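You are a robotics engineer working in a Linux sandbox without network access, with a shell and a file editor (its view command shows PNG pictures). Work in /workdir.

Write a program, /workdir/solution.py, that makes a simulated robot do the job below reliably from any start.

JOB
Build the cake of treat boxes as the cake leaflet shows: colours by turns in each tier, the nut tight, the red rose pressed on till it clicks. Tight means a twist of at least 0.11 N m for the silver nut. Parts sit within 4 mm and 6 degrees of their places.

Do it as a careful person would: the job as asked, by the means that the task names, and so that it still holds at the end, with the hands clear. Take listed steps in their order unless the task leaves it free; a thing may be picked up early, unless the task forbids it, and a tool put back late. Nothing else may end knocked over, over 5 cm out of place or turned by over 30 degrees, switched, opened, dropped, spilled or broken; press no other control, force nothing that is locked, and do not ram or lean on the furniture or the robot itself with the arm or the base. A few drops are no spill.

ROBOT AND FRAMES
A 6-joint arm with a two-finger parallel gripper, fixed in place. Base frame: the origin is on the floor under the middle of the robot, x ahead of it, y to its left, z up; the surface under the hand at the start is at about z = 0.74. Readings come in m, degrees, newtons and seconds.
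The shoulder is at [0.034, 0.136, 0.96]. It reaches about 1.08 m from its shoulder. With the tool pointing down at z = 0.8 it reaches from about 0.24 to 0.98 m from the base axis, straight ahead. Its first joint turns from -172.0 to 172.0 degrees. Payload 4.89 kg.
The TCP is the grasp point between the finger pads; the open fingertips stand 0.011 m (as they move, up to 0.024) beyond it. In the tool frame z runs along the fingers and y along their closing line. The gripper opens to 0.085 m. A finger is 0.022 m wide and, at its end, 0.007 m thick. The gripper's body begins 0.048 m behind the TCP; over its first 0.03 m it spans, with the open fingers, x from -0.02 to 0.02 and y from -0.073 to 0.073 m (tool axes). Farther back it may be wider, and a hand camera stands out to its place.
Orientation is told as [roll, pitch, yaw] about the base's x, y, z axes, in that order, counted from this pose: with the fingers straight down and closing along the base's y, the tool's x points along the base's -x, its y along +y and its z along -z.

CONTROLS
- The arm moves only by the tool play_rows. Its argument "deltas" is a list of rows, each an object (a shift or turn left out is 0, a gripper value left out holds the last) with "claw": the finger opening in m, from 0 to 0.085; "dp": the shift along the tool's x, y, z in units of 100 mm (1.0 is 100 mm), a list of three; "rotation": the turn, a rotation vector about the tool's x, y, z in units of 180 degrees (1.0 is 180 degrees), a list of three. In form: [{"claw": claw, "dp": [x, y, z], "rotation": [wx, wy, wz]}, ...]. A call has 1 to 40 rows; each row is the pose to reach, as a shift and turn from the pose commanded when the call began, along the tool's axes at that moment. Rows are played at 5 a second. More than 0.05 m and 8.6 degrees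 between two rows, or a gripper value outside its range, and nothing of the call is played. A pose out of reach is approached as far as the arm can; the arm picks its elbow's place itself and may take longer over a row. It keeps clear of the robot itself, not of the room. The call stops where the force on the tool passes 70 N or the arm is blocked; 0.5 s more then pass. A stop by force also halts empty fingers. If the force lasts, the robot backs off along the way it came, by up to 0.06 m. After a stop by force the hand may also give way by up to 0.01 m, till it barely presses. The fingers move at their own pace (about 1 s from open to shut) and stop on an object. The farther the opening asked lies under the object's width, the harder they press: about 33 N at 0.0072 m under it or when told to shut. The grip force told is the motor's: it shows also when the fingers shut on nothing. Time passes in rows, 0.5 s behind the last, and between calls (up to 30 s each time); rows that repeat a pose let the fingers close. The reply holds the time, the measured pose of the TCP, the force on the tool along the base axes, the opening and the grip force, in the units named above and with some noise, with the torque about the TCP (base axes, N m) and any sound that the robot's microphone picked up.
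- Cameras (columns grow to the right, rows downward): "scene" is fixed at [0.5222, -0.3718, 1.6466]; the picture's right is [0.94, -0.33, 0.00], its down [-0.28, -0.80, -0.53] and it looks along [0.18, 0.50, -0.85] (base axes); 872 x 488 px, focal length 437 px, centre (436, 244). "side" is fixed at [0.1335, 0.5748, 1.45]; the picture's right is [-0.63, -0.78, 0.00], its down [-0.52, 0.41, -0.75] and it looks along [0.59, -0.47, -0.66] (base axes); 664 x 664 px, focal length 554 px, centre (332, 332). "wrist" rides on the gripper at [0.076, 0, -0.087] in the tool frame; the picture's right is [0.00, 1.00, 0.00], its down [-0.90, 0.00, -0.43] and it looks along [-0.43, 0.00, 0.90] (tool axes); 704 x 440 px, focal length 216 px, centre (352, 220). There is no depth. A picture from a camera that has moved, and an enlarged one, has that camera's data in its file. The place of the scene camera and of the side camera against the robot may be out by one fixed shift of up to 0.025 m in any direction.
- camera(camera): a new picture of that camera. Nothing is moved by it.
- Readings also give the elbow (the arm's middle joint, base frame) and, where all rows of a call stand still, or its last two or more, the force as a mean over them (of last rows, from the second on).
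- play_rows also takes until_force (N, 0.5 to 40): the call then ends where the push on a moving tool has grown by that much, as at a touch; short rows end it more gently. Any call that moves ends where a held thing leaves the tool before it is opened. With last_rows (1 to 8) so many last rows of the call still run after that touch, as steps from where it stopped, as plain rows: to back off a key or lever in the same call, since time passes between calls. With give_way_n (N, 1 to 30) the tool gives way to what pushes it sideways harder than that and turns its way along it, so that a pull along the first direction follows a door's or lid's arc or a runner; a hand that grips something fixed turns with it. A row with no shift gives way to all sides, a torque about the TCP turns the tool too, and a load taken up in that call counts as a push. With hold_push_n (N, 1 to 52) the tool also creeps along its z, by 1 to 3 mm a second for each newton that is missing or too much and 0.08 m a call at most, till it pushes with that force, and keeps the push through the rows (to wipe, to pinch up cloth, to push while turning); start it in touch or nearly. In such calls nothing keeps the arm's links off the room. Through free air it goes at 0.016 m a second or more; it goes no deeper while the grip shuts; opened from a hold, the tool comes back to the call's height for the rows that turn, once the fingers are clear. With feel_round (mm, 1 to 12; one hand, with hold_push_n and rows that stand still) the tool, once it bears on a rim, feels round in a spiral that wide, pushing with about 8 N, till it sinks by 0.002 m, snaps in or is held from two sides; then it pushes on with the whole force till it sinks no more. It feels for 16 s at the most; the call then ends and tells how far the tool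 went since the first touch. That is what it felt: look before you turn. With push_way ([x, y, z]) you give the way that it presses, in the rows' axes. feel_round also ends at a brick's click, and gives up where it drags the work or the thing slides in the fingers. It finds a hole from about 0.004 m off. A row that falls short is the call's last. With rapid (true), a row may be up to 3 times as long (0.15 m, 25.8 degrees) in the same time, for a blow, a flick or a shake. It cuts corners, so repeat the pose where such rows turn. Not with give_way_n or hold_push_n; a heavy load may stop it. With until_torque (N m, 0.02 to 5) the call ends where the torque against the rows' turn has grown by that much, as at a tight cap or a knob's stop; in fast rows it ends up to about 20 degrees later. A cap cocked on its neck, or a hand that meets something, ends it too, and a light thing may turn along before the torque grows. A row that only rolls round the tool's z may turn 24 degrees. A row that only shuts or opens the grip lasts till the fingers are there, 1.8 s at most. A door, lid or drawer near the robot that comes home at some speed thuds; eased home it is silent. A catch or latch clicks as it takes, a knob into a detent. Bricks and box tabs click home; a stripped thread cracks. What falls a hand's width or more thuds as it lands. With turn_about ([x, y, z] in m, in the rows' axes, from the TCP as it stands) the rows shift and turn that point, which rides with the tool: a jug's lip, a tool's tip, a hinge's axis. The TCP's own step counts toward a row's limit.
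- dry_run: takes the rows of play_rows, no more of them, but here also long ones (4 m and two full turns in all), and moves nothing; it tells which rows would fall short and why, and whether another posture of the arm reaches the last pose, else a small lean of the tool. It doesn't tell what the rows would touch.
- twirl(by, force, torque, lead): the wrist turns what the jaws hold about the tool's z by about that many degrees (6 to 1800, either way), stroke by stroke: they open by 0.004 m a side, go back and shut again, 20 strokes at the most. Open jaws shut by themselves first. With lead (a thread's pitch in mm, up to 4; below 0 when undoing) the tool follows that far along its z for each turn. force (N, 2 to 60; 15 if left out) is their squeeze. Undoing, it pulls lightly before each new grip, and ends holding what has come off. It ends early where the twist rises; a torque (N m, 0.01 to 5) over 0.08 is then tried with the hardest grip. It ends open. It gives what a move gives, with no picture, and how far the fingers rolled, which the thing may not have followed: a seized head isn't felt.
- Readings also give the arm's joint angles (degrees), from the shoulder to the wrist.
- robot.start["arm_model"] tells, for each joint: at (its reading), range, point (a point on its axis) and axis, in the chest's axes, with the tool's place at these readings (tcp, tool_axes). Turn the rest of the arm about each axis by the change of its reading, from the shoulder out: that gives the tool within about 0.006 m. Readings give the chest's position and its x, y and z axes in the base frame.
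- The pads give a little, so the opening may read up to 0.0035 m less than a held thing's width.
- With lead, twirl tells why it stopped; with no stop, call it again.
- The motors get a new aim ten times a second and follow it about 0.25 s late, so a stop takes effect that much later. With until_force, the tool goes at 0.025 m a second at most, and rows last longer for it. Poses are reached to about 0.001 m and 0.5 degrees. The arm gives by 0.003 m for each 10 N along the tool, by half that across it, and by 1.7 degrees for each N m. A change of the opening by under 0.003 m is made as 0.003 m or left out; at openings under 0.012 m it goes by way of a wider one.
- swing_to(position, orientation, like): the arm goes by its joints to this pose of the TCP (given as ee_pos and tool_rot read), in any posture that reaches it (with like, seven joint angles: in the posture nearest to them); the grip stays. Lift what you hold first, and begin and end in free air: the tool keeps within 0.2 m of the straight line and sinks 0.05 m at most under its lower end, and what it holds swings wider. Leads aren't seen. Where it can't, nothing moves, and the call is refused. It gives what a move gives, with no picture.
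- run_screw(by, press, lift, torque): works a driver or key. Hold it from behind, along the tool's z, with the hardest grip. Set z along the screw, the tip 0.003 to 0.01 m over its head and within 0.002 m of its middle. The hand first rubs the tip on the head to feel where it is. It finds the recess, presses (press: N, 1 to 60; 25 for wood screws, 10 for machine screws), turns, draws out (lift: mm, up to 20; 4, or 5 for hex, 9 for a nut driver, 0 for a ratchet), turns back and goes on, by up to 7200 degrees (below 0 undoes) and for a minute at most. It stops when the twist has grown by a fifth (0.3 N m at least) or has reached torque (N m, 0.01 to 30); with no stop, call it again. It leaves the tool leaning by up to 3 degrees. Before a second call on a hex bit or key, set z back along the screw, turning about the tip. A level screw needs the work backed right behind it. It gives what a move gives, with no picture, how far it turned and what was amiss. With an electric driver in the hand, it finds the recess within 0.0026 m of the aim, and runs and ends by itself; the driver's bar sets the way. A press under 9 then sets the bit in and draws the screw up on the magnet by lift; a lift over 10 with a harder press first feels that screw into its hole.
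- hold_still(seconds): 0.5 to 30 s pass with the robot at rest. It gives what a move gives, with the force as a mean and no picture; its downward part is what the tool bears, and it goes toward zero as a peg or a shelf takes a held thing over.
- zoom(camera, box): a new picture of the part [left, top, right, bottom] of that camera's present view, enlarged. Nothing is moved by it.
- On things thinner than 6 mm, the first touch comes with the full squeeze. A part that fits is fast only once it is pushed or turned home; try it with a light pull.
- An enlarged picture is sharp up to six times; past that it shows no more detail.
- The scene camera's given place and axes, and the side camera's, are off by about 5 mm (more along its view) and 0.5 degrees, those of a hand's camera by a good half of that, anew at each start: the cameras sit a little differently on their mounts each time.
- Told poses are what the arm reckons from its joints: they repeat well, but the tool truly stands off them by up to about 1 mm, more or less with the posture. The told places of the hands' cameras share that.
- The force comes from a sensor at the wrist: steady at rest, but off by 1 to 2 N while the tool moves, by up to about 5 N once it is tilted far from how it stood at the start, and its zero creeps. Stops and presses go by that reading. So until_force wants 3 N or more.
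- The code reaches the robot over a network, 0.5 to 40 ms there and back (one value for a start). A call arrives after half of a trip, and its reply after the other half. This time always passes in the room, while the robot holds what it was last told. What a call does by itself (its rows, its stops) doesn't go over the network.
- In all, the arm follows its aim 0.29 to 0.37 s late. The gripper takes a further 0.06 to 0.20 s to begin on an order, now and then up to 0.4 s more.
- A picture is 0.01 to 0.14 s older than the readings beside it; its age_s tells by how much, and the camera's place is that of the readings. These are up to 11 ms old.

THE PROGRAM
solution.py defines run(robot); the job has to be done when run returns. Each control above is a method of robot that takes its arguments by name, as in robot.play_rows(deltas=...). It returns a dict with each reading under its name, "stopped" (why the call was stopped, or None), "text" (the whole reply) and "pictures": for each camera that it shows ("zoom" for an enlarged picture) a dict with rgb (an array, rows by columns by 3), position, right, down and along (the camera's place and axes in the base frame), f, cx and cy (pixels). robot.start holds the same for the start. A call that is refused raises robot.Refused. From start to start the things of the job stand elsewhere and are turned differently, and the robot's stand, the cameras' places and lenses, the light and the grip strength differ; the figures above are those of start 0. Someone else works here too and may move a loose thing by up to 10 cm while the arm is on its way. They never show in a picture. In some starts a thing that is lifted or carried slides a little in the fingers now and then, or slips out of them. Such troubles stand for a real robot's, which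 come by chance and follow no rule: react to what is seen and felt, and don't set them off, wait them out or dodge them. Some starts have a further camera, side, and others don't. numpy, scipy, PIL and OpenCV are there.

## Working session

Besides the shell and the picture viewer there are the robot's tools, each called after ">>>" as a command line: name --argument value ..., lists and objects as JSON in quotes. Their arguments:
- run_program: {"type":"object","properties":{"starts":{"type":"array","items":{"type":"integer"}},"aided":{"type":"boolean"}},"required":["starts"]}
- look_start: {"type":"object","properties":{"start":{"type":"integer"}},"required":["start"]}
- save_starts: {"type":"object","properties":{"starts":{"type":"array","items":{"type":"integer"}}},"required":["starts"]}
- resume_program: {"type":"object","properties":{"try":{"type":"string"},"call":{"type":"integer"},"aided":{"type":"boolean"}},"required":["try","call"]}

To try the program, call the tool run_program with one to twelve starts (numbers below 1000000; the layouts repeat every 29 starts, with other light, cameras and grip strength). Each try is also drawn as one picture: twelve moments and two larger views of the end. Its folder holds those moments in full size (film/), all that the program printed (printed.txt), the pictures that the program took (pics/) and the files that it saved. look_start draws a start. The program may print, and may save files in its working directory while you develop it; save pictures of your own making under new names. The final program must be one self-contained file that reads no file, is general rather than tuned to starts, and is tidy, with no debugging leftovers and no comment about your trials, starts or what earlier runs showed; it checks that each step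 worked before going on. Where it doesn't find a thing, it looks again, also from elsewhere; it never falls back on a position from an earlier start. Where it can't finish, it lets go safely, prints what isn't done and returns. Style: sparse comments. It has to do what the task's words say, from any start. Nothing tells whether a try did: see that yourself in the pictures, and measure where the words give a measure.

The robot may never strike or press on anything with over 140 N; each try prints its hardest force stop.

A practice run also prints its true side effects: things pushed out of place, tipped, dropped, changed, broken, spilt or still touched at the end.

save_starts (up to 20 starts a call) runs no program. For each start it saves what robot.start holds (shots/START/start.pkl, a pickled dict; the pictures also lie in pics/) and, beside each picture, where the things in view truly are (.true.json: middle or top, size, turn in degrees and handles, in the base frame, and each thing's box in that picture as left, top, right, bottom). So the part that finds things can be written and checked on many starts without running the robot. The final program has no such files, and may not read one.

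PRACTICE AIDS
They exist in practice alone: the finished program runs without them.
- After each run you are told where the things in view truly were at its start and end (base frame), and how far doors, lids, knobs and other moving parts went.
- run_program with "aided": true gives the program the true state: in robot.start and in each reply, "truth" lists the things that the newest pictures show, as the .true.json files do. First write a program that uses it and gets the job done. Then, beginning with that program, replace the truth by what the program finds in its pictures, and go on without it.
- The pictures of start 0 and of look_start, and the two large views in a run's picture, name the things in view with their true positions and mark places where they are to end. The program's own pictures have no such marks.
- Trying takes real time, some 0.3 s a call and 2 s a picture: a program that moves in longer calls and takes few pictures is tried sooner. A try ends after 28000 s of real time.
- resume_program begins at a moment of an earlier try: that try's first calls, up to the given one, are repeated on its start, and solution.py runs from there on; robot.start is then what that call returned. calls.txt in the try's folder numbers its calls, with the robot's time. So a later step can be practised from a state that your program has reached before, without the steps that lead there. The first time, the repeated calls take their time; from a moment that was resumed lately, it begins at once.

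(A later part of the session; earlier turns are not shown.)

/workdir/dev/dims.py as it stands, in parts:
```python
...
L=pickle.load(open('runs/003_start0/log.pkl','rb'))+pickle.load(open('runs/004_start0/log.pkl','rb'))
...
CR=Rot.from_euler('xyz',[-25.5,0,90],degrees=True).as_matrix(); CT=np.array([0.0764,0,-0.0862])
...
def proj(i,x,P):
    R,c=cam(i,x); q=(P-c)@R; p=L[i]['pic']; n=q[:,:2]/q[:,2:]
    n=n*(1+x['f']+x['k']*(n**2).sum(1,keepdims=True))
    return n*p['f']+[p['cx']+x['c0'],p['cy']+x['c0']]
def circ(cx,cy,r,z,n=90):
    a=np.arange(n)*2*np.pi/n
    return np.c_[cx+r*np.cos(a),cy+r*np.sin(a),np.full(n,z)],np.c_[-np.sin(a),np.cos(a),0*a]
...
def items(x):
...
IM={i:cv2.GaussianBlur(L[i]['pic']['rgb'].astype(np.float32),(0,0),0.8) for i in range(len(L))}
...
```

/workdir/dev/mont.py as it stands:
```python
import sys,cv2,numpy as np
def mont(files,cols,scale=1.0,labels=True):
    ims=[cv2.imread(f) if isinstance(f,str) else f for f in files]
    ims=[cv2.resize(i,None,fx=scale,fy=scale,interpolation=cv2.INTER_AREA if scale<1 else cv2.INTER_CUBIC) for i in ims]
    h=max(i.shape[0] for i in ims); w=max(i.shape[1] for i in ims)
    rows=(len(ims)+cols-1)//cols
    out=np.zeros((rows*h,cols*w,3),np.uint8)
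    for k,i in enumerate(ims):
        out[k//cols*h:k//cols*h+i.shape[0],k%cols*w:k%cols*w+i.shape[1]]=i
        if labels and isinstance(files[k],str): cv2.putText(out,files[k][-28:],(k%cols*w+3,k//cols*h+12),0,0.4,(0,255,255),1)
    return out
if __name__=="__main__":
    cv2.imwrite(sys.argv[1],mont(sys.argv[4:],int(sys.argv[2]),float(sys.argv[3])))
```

```bash
cd /workdir; cat > dev/dims2.py <<'E'
import sys; sys.argv=['','cam']
src=open('dev/dims.py').read().split("base='rx")[0]; exec(src)
x=pickle.load(open('dev/x0.pkl','rb'))
from mont import mont
def draw(i,circles,box=None,sc=2):
    im=L[i]['pic']['rgb'][...,::-1].copy(); im=(255*(im/255.)**G).astype(np.uint8); im=cv2.resize(im,None,fx=sc,fy=sc,interpolation=cv2.INTER_CUBIC)
    for (cx,cy,r,z) in circles:
        for u in proj(i,x,circ(cx,cy,r,z,48)[0]): cv2.circle(im,tuple(np.round(((u+.5)*sc-.5)*16).astype(int)),16,(255,0,255),-1,cv2.LINE_AA,4)
    if box: im=im[box[1]*sc:box[3]*sc,box[0]*sc:box[2]*sc]
    return im
px,py=x['px'],x['py'];qx,qy=x['qx'],x['qy']
G=1.5
a=draw(35,[(px,py,.088,.783),(px,py,.0845,.783),(px,py,.088,.772),(px,py,.0845,.776),(px,py,.003,.776)],(150,20,560,440))
b=draw(41,[(px,py,.003,.889),(px,py,.002,.890),(px,py,.003,.865)],(260,20,460,300),3)
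c=draw(64,[(qx,qy,.056,.759),(qx,qy,.0535,.759),(qx,qy,.056,.750),(qx,qy,.0535,.753),(qx,qy,.009,.753),(qx,qy,.009,.8)],(170,40,540,340))
G=0.6
d=draw(44,[(x['wx'],x['wy'],.0075,.790),(x['wx'],x['wy'],.008,.805)],(220,40,480,330),3)
e=draw(48,[(x['sx'],x['sy'],.007,.780),(x['sx'],x['sy'],.0075,.795)],(230,80,480,300),3)
f=draw(56,[(.6045,.0268,.013,.750),(.6045,.0268,.013,.760),(.6045,.0268,.014,.774)],(240,110,480,370),3)
cv2.imwrite('pics/a.png',mont([a,b,c,d,e,f],3,0.8))
E
PYTHONPATH=dev python3 dev/dims2.py
```

```text
Traceback (most recent call last):
  File "/workdir/dev/dims2.py", line 2, in <module>
    src=open('dev/dims.py').read().split("base='rx")[0]; exec(src)
                                                         ~~~~^^^^^
  File "<string>", line 1, in <module>
ModuleNotFoundError: No module named 'cv2'
```

View /workdir/pics/a.png

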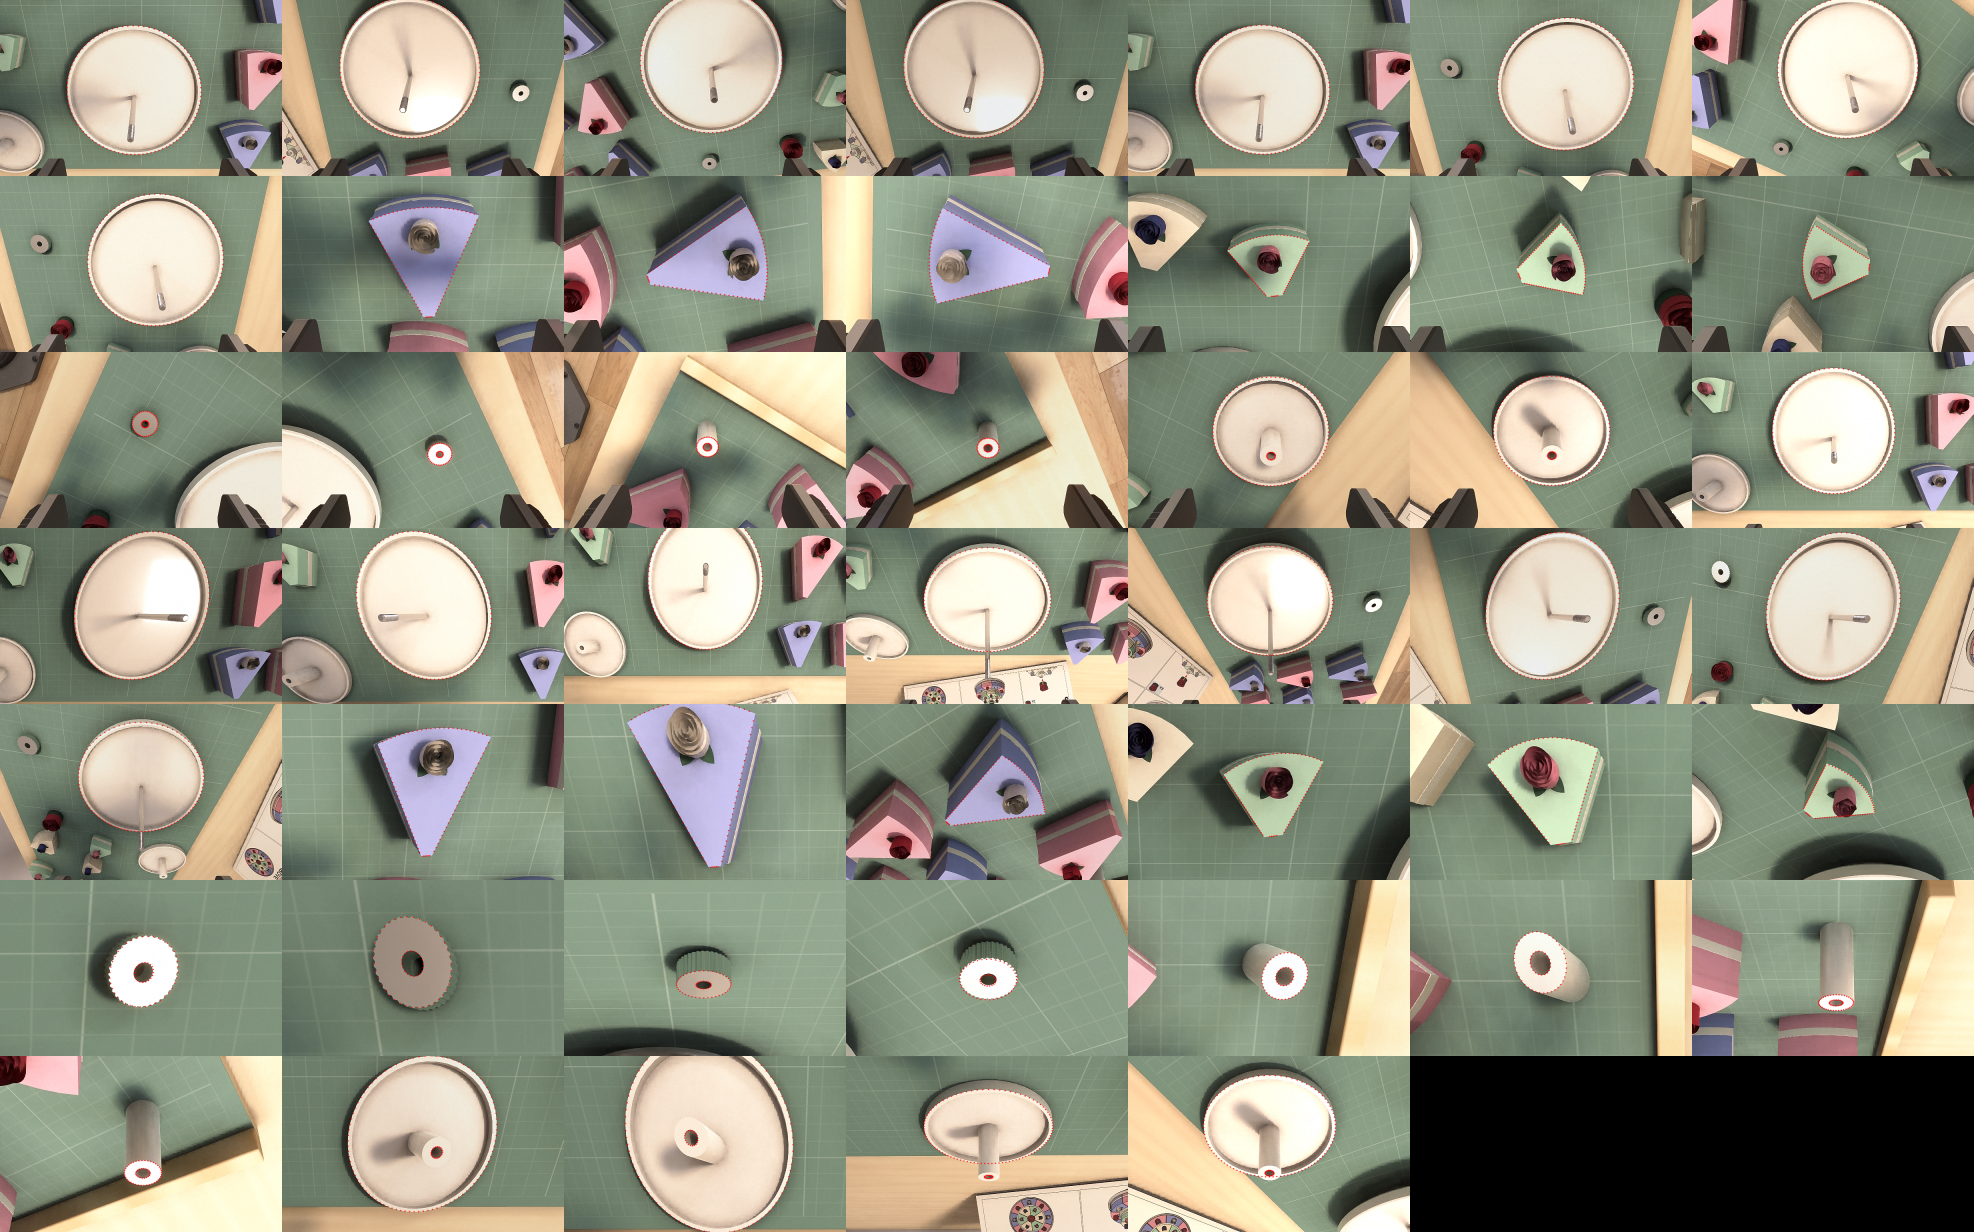

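```bash
cd /workdir; python3 dev/dims2.py
```

```text
(no output)
```

View /workdir/pics/a.png

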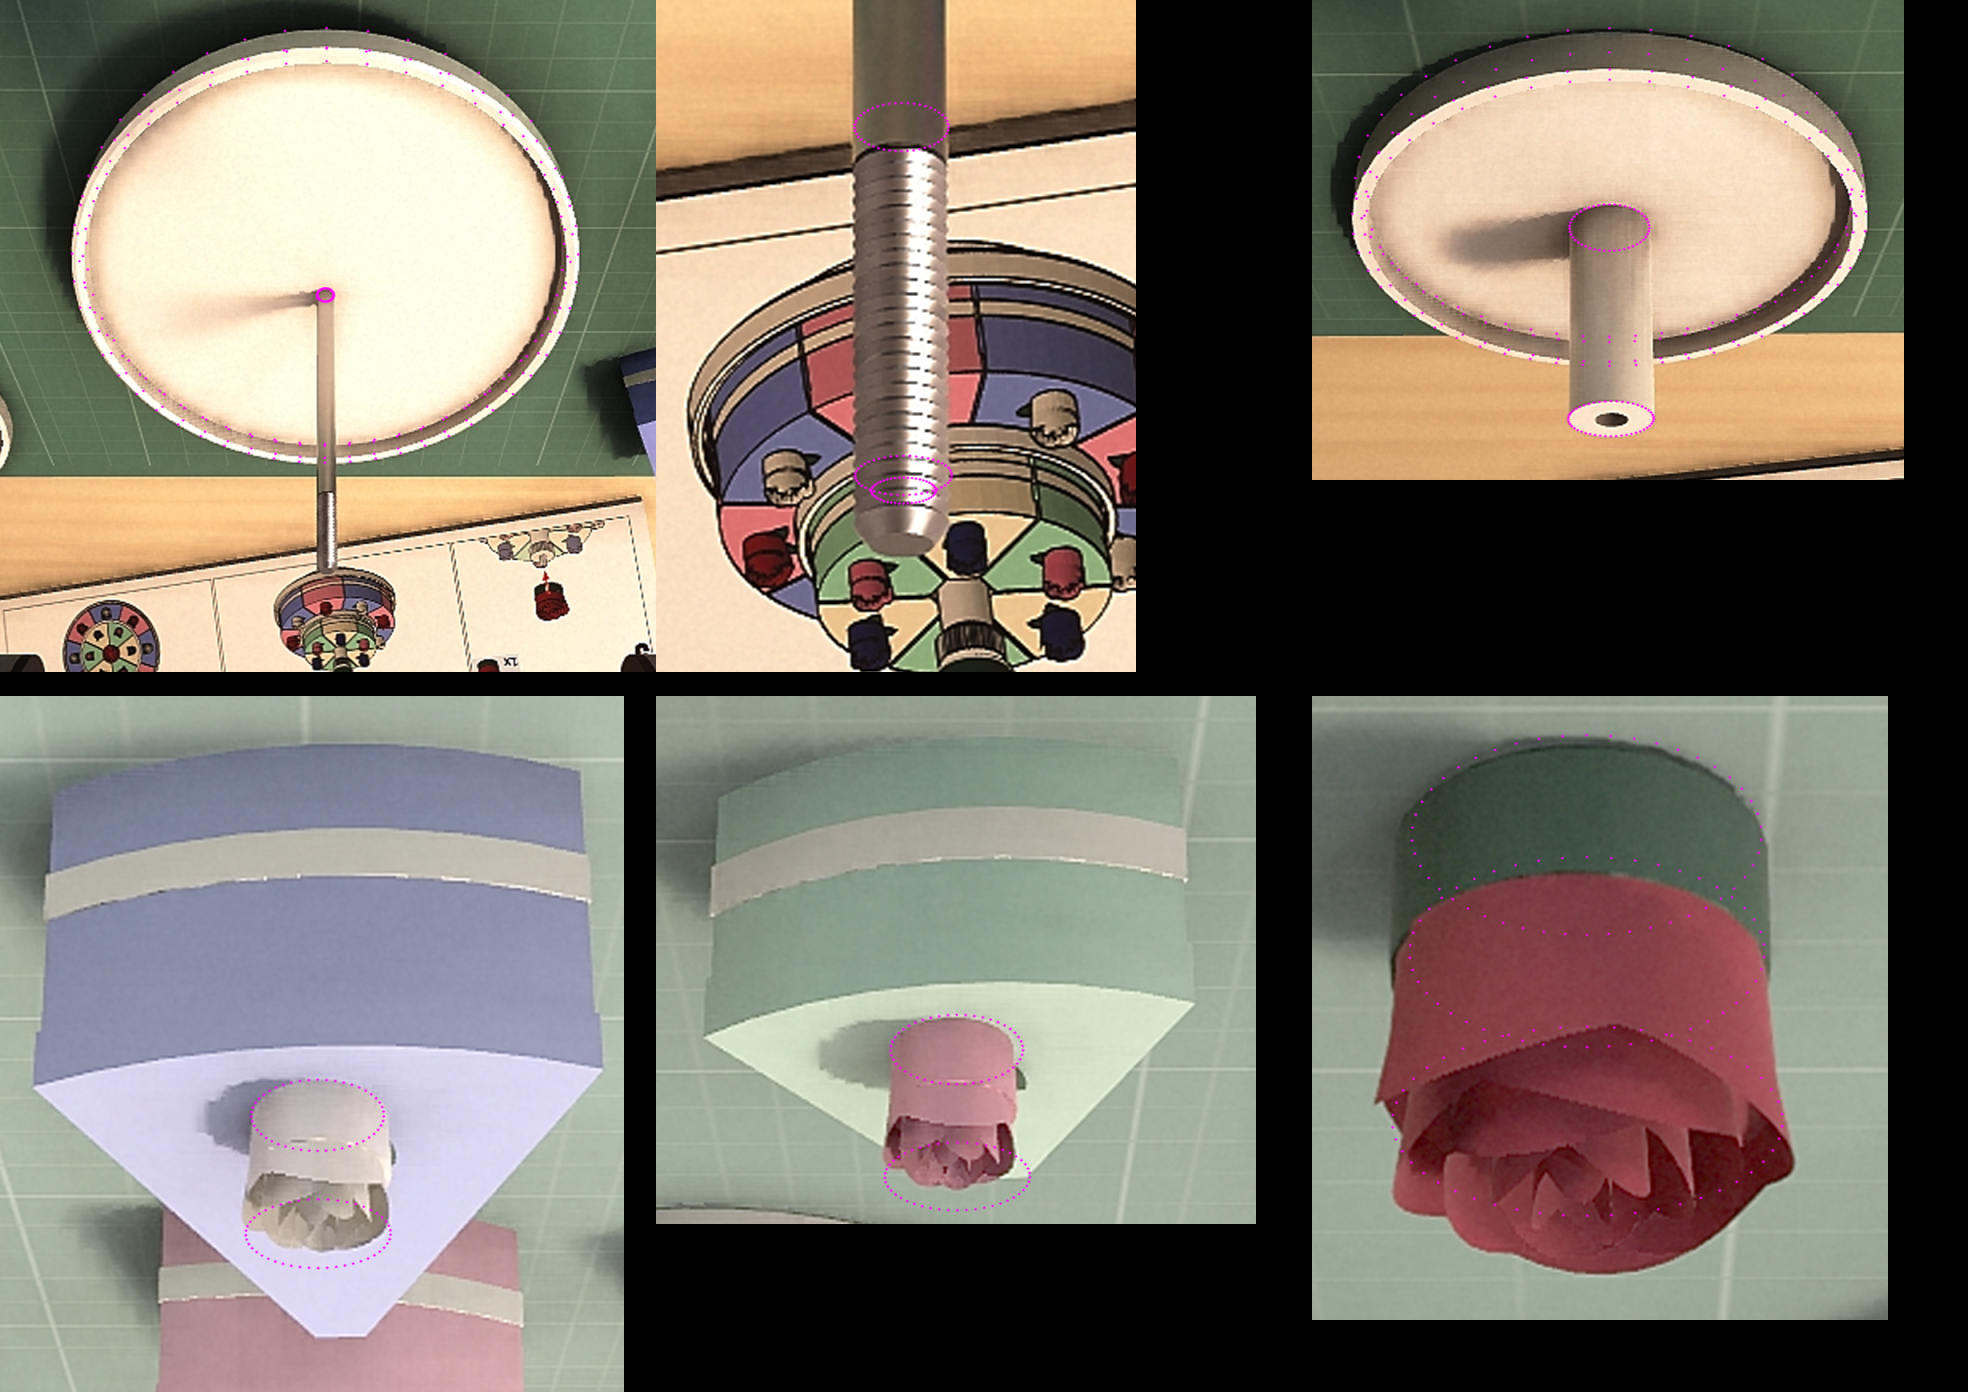

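```bash
cd /workdir; python3 - <<'E'
import pickle,numpy as np,json,glob,cv2
np.set_printoptions(precision=2,suppress=True,linewidth=200)
def proj(p,P):
    q=(np.atleast_2d(P)-p['position'])@np.array([p['right'],p['down'],p['along']]).T
    return q[:,:2]/q[:,2:]*p['f']+[p['cx']-.5,p['cy']-.5]
def feat(c):
    l=np.log(np.asarray(c,float)+8); return np.array([l[0]-l[1],l[2]-l[1],l.mean()])
def px(p,P):
    u=np.round(proj(p,P)).astype(int); ok=(u[:,0]>=0)&(u[:,0]<704)&(u[:,1]>=0)&(u[:,1]<440); u=u[ok]
    return p['rgb'][u[:,1],u[:,0]].astype(float)
L=pickle.load(open('runs/003_start0/log.pkl','rb'))
g=np.array([[x,y,.75] for x in np.linspace(.55,.86,60) for y in np.linspace(-.24,.5,120)])
for i in range(0,31,2):
    c=px(L[i]['pic'],g); c=c[(c[:,1]>c[:,0]*1.03)]; m=np.median(c,0); print(i,m,feat(m))
for s in range(20):
    d=pickle.load(open(f'shots/{s}/start.pkl','rb')); p=d['pictures']['wrist']
    T=json.load(open(f'shots/{s}/pics/000_wrist.true.json'))['things']
    im=p['rgb'].reshape(-1,3).astype(float); c=im[(im[:,1]>im[:,0]*1.06)&(im[:,1]>50)&(im[:,1]>im[:,2])]; m=np.median(c,0)
    out={}
    for t in T:
        a=np.radians(t['yaw']); e=np.array([np.cos(a),np.sin(a),0]); n=np.array([-e[1],e[0],0]); C=np.array(t['centre'])
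        if 'large' in t['name']: P=[C*[1,1,0]+[0,0,.79]-e*0.012]
        elif 'wedge' in t['name']: P=[C*[1,1,0]+[0,0,.78]+e*0.008+n*k*0.016 for k in(-1,1)]
        elif 'plate' in t['name']: P=[C*[1,1,0]+[0,0,.753]+[-.03,0,0]]
        else: continue
        u=proj(p,np.array(P))
        if u[:,1].max()>250 or u.min()<0 or u[:,0].max()>700: continue
        out.setdefault(t['name'].split()[1],[]).extend(px(p,np.array(P)))
    print(s,m,feat(m),{k:(feat(np.median(v,0))-feat(m)).round(2).tolist() for k,v in sorted(out.items())})
E
```

```text
0 [127. 143. 121.] [-0.11 -0.16  4.93]
2 [113. 128. 107.] [-0.12 -0.17  4.82]
4 [108. 123. 104.] [-0.12 -0.16  4.78]
6 [114. 129. 108.] [-0.12 -0.17  4.83]
8 [ 98. 112.  94.] [-0.12 -0.16  4.69]
10 [111. 126. 105.] [-0.12 -0.17  4.8 ]
12 [119. 135. 114.] [-0.12 -0.16  4.87]
14 [123. 140. 117.] [-0.12 -0.17  4.9 ]
16 [123. 140. 118.] [-0.12 -0.16  4.9 ]
18 [127. 143. 122.] [-0.11 -0.15  4.93]
20 [118. 135. 114.] [-0.13 -0.16  4.87]
22 [112. 129. 108.] [-0.13 -0.17  4.82]
24 [125. 142. 120.] [-0.12 -0.16  4.92]
26 [108. 125. 105.] [-0.14 -0.16  4.79]
28 [111. 126. 106.] [-0.12 -0.16  4.8 ]
30 [121. 139. 116.] [-0.13 -0.17  4.89]
0 [121. 138. 116.] [-0.12 -0.16  4.89] {'blue': [0.16, 0.35, 0.49], 'cream': [0.25, -0.0, 0.38], 'green': [0.05, -0.01, 0.31], 'pink': [0.3, 0.18, 0.57]}
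1 [113. 136. 129.] [-0.17 -0.05  4.9 ] {'blue': [0.15, 0.32, 0.47], 'cream': [0.22, -0.0, 0.19], 'green': [0.28, 0.07, -0.05], 'pink': [0.36, 0.15, 0.58]}
2 [ 99. 121. 107.] [-0.19 -0.11  4.76] {'blue': [0.14, 0.36, 0.53], 'cream': [0.23, 0.01, 0.32], 'green': [0.0, -0.02, 0.23], 'pink': [0.43, 0.17, 0.64]}
3 [103. 118. 101.] [-0.13 -0.14  4.75] {'cream': [0.26, -0.02, 0.42], 'green': [0.04, -0.03, 0.33], 'pink': [0.42, 0.17, 0.62]}
4 [114. 132. 114.] [-0.14 -0.14  4.85] {'blue': [0.16, 0.36, 0.46], 'cake': [0.23, 0.06, 0.58], 'cream': [0.26, -0.01, 0.49], 'green': [0.04, -0.01, 0.34], 'pink': [0.39, 0.18, 0.56]}
5 [ 94. 114. 104.] [-0.18 -0.09  4.72] {'blue': [0.15, 0.35, 0.47], 'cream': [0.24, -0.0, 0.38], 'green': [0.01, -0.02, 0.25], 'pink': [0.43, 0.17, 0.61]}
6 [102. 116. 105.] [-0.12 -0.09  4.75] {'blue': [0.15, 0.35, 0.47], 'cream': [0.25, -0.0, 0.56], 'green': [0.03, -0.02, 0.34], 'pink': [0.47, 0.17, 0.58]}
7 [ 99. 111.  98.] [-0.11 -0.12  4.71] {'blue': [0.14, 0.36, 0.45], 'pink': [0.5, 0.17, 0.59]}
8 [120. 137. 122.] [-0.12 -0.11  4.9 ] {'blue': [0.17, 0.33, 0.44], 'cream': [0.24, -0.01, 0.48], 'green': [0.03, -0.02, 0.31], 'pink': [0.32, 0.15, 0.54]}
9 [101. 117. 103.] [-0.14 -0.12  4.74] {'blue': [0.16, 0.36, 0.47], 'cream': [0.25, -0.01, 0.49]}
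10 [124. 149. 135.] [-0.17 -0.09  4.97] {'cream': [0.23, -0.01, 0.48], 'green': [0.05, -0.02, 0.32], 'pink': [0.3, 0.17, 0.54]}
11 [107. 124. 113.] [-0.14 -0.09  4.81] {'blue': [0.15, 0.35, 0.46], 'cream': [0.25, -0.01, 0.52], 'green': [0.03, -0.03, 0.3], 'pink': [0.45, 0.17, 0.58]}
12 [107. 121. 102.] [-0.11 -0.16  4.77] {'blue': [0.15, 0.37, 0.46], 'cake': [0.23, 0.05, 0.62], 'cream': [0.26, -0.01, 0.46], 'green': [0.02, -0.01, 0.37], 'pink': [0.46, 0.18, 0.58]}
13 [119. 147. 140.] [-0.2  -0.05  4.96] {}
14 [111. 133. 122.] [-0.17 -0.08  4.87] {}
15 [107. 127. 119.] [-0.16 -0.06  4.83] {'blue': [0.15, 0.35, 0.48], 'cake': [0.24, 0.06, 0.6], 'cream': [0.26, -0.01, 0.48], 'green': [0.04, -0.02, 0.33], 'pink': [0.42, 0.16, 0.6]}
16 [ 98. 117. 108.] [-0.16 -0.07  4.75] {'blue': [0.16, 0.36, 0.48], 'cream': [0.23, 0.03, 0.2], 'green': [0.02, 0.01, 0.27], 'pink': [0.45, 0.17, 0.6]}
17 [117. 136. 122.] [-0.14 -0.1   4.89] {'cream': [0.25, -0.02, 0.42], 'green': [0.03, -0.03, 0.29]}
18 [105. 122. 108.] [-0.14 -0.11  4.78] {'blue': [0.14, 0.35, 0.47], 'cream': [0.26, 0.03, -0.07], 'green': [0.04, -0.02, 0.34], 'pink': [0.41, 0.18, 0.61]}
19 [111. 128. 115.] [-0.13 -0.1   4.83] {'blue': [0.15, 0.34, 0.49], 'cream': [0.25, -0.01, 0.29], 'green': [0.03, -0.02, 0.37]}
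```

```bash
cd /workdir; cat > dev/dims3.py <<'E'
import sys; sys.argv=['','cam']
src=open('dev/dims.py').read().split("base='rx")[0]; exec(src)
x=pickle.load(open('dev/x0.pkl','rb'))
from mont import mont
import itertools
# ribbon heights: colour down the middle of the arc face
for i,k,hr,H in ((44,'w',.068,.04),(48,'s',.039,.03)):
    e=np.array([np.cos(x[k+'yaw']),np.sin(x[k+'yaw'])]); z=np.arange(-.002,H+.002,.0005)
    P=np.c_[np.tile([x[k+'x'],x[k+'y']]+e*(x[k+'R']-.0003-hr),(len(z),1)),z+x[k+'z']-H]
    u=proj(i,x,P).astype(np.float32); c=cv2.remap(IM[i],u[:,:1],u[:,1:],cv2.INTER_LINEAR)[:,0]
    g=np.linalg.norm(np.gradient(c,axis=0),axis=1); print(k,[(round(a*1e3,1),int(b)) for a,b in zip(z,g) if b>4])
ims=[]
for i,w in ((66,.0852),(67,.05),(68,.03),(69,.018)):
    p=L[i]['pic']; Rc=np.array([p['right'],p['down'],p['along']]).T; R=Rc@CR.T; t=p['position']-R@[.0763,.0002,-.0868]
    tip=np.interp(w,[0,.018,.03,.05,.085],[.0245,.0248,.024,.0217,.0116])
    im=(255*(p['rgb'][...,::-1]/255.)**.5).astype(np.uint8); im=cv2.resize(im,None,fx=3,fy=3,interpolation=cv2.INTER_CUBIC)
    for s in(-1,1):
      for box in ([(-.011,.011),(w/2,w/2+.007),(tip-.038,tip)],[(-.012,.012),(w/2+.005,w/2+.016),(tip-.04,tip-.02)],[(-.02,.02),(w/2,w/2+.03),(-.08,tip-.038)]):
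        P=np.array(list(itertools.product(*box)))*[1,s,1]
        u=(proj(i,x,P@R.T+t)+.5)*3-.5
        cv2.polylines(im,[cv2.convexHull(u.astype(np.int32))],True,(255,0,255),1)
    ims.append(im[600:1100,600:1520])
cv2.imwrite('pics/a.png',mont(ims,2,1))
E
python3 dev/dims3.py
```

```text
w [(np.float64(-2.0), 9), (np.float64(-1.5), 10), (np.float64(-1.0), 10), (np.float64(-0.5), 10), (np.float64(0.0), 25), (np.float64(0.5), 20), (np.float64(1.0), 4), (np.float64(1.5), 4), (np.float64(11.0), 4), (np.float64(11.5), 29), (np.float64(12.0), 41), (np.float64(12.5), 16), (np.float64(13.0), 4), (np.float64(17.5), 7), (np.float64(18.0), 40), (np.float64(18.5), 36), (np.float64(19.0), 4), (np.float64(39.5), 46), (np.float64(40.0), 75), (np.float64(40.5), 24)]
s [(np.float64(-2.0), 9), (np.float64(-1.5), 7), (np.float64(-1.0), 5), (np.float64(-0.5), 6), (np.float64(0.0), 10), (np.float64(0.5), 7), (np.float64(8.5), 22), (np.float64(9.0), 25), (np.float64(9.5), 6), (np.float64(14.0), 4), (np.float64(14.5), 7), (np.float64(15.0), 26), (np.float64(15.5), 31), (np.float64(29.0), 5), (np.float64(29.5), 54), (np.float64(30.0), 61), (np.float64(30.5), 7)]
```

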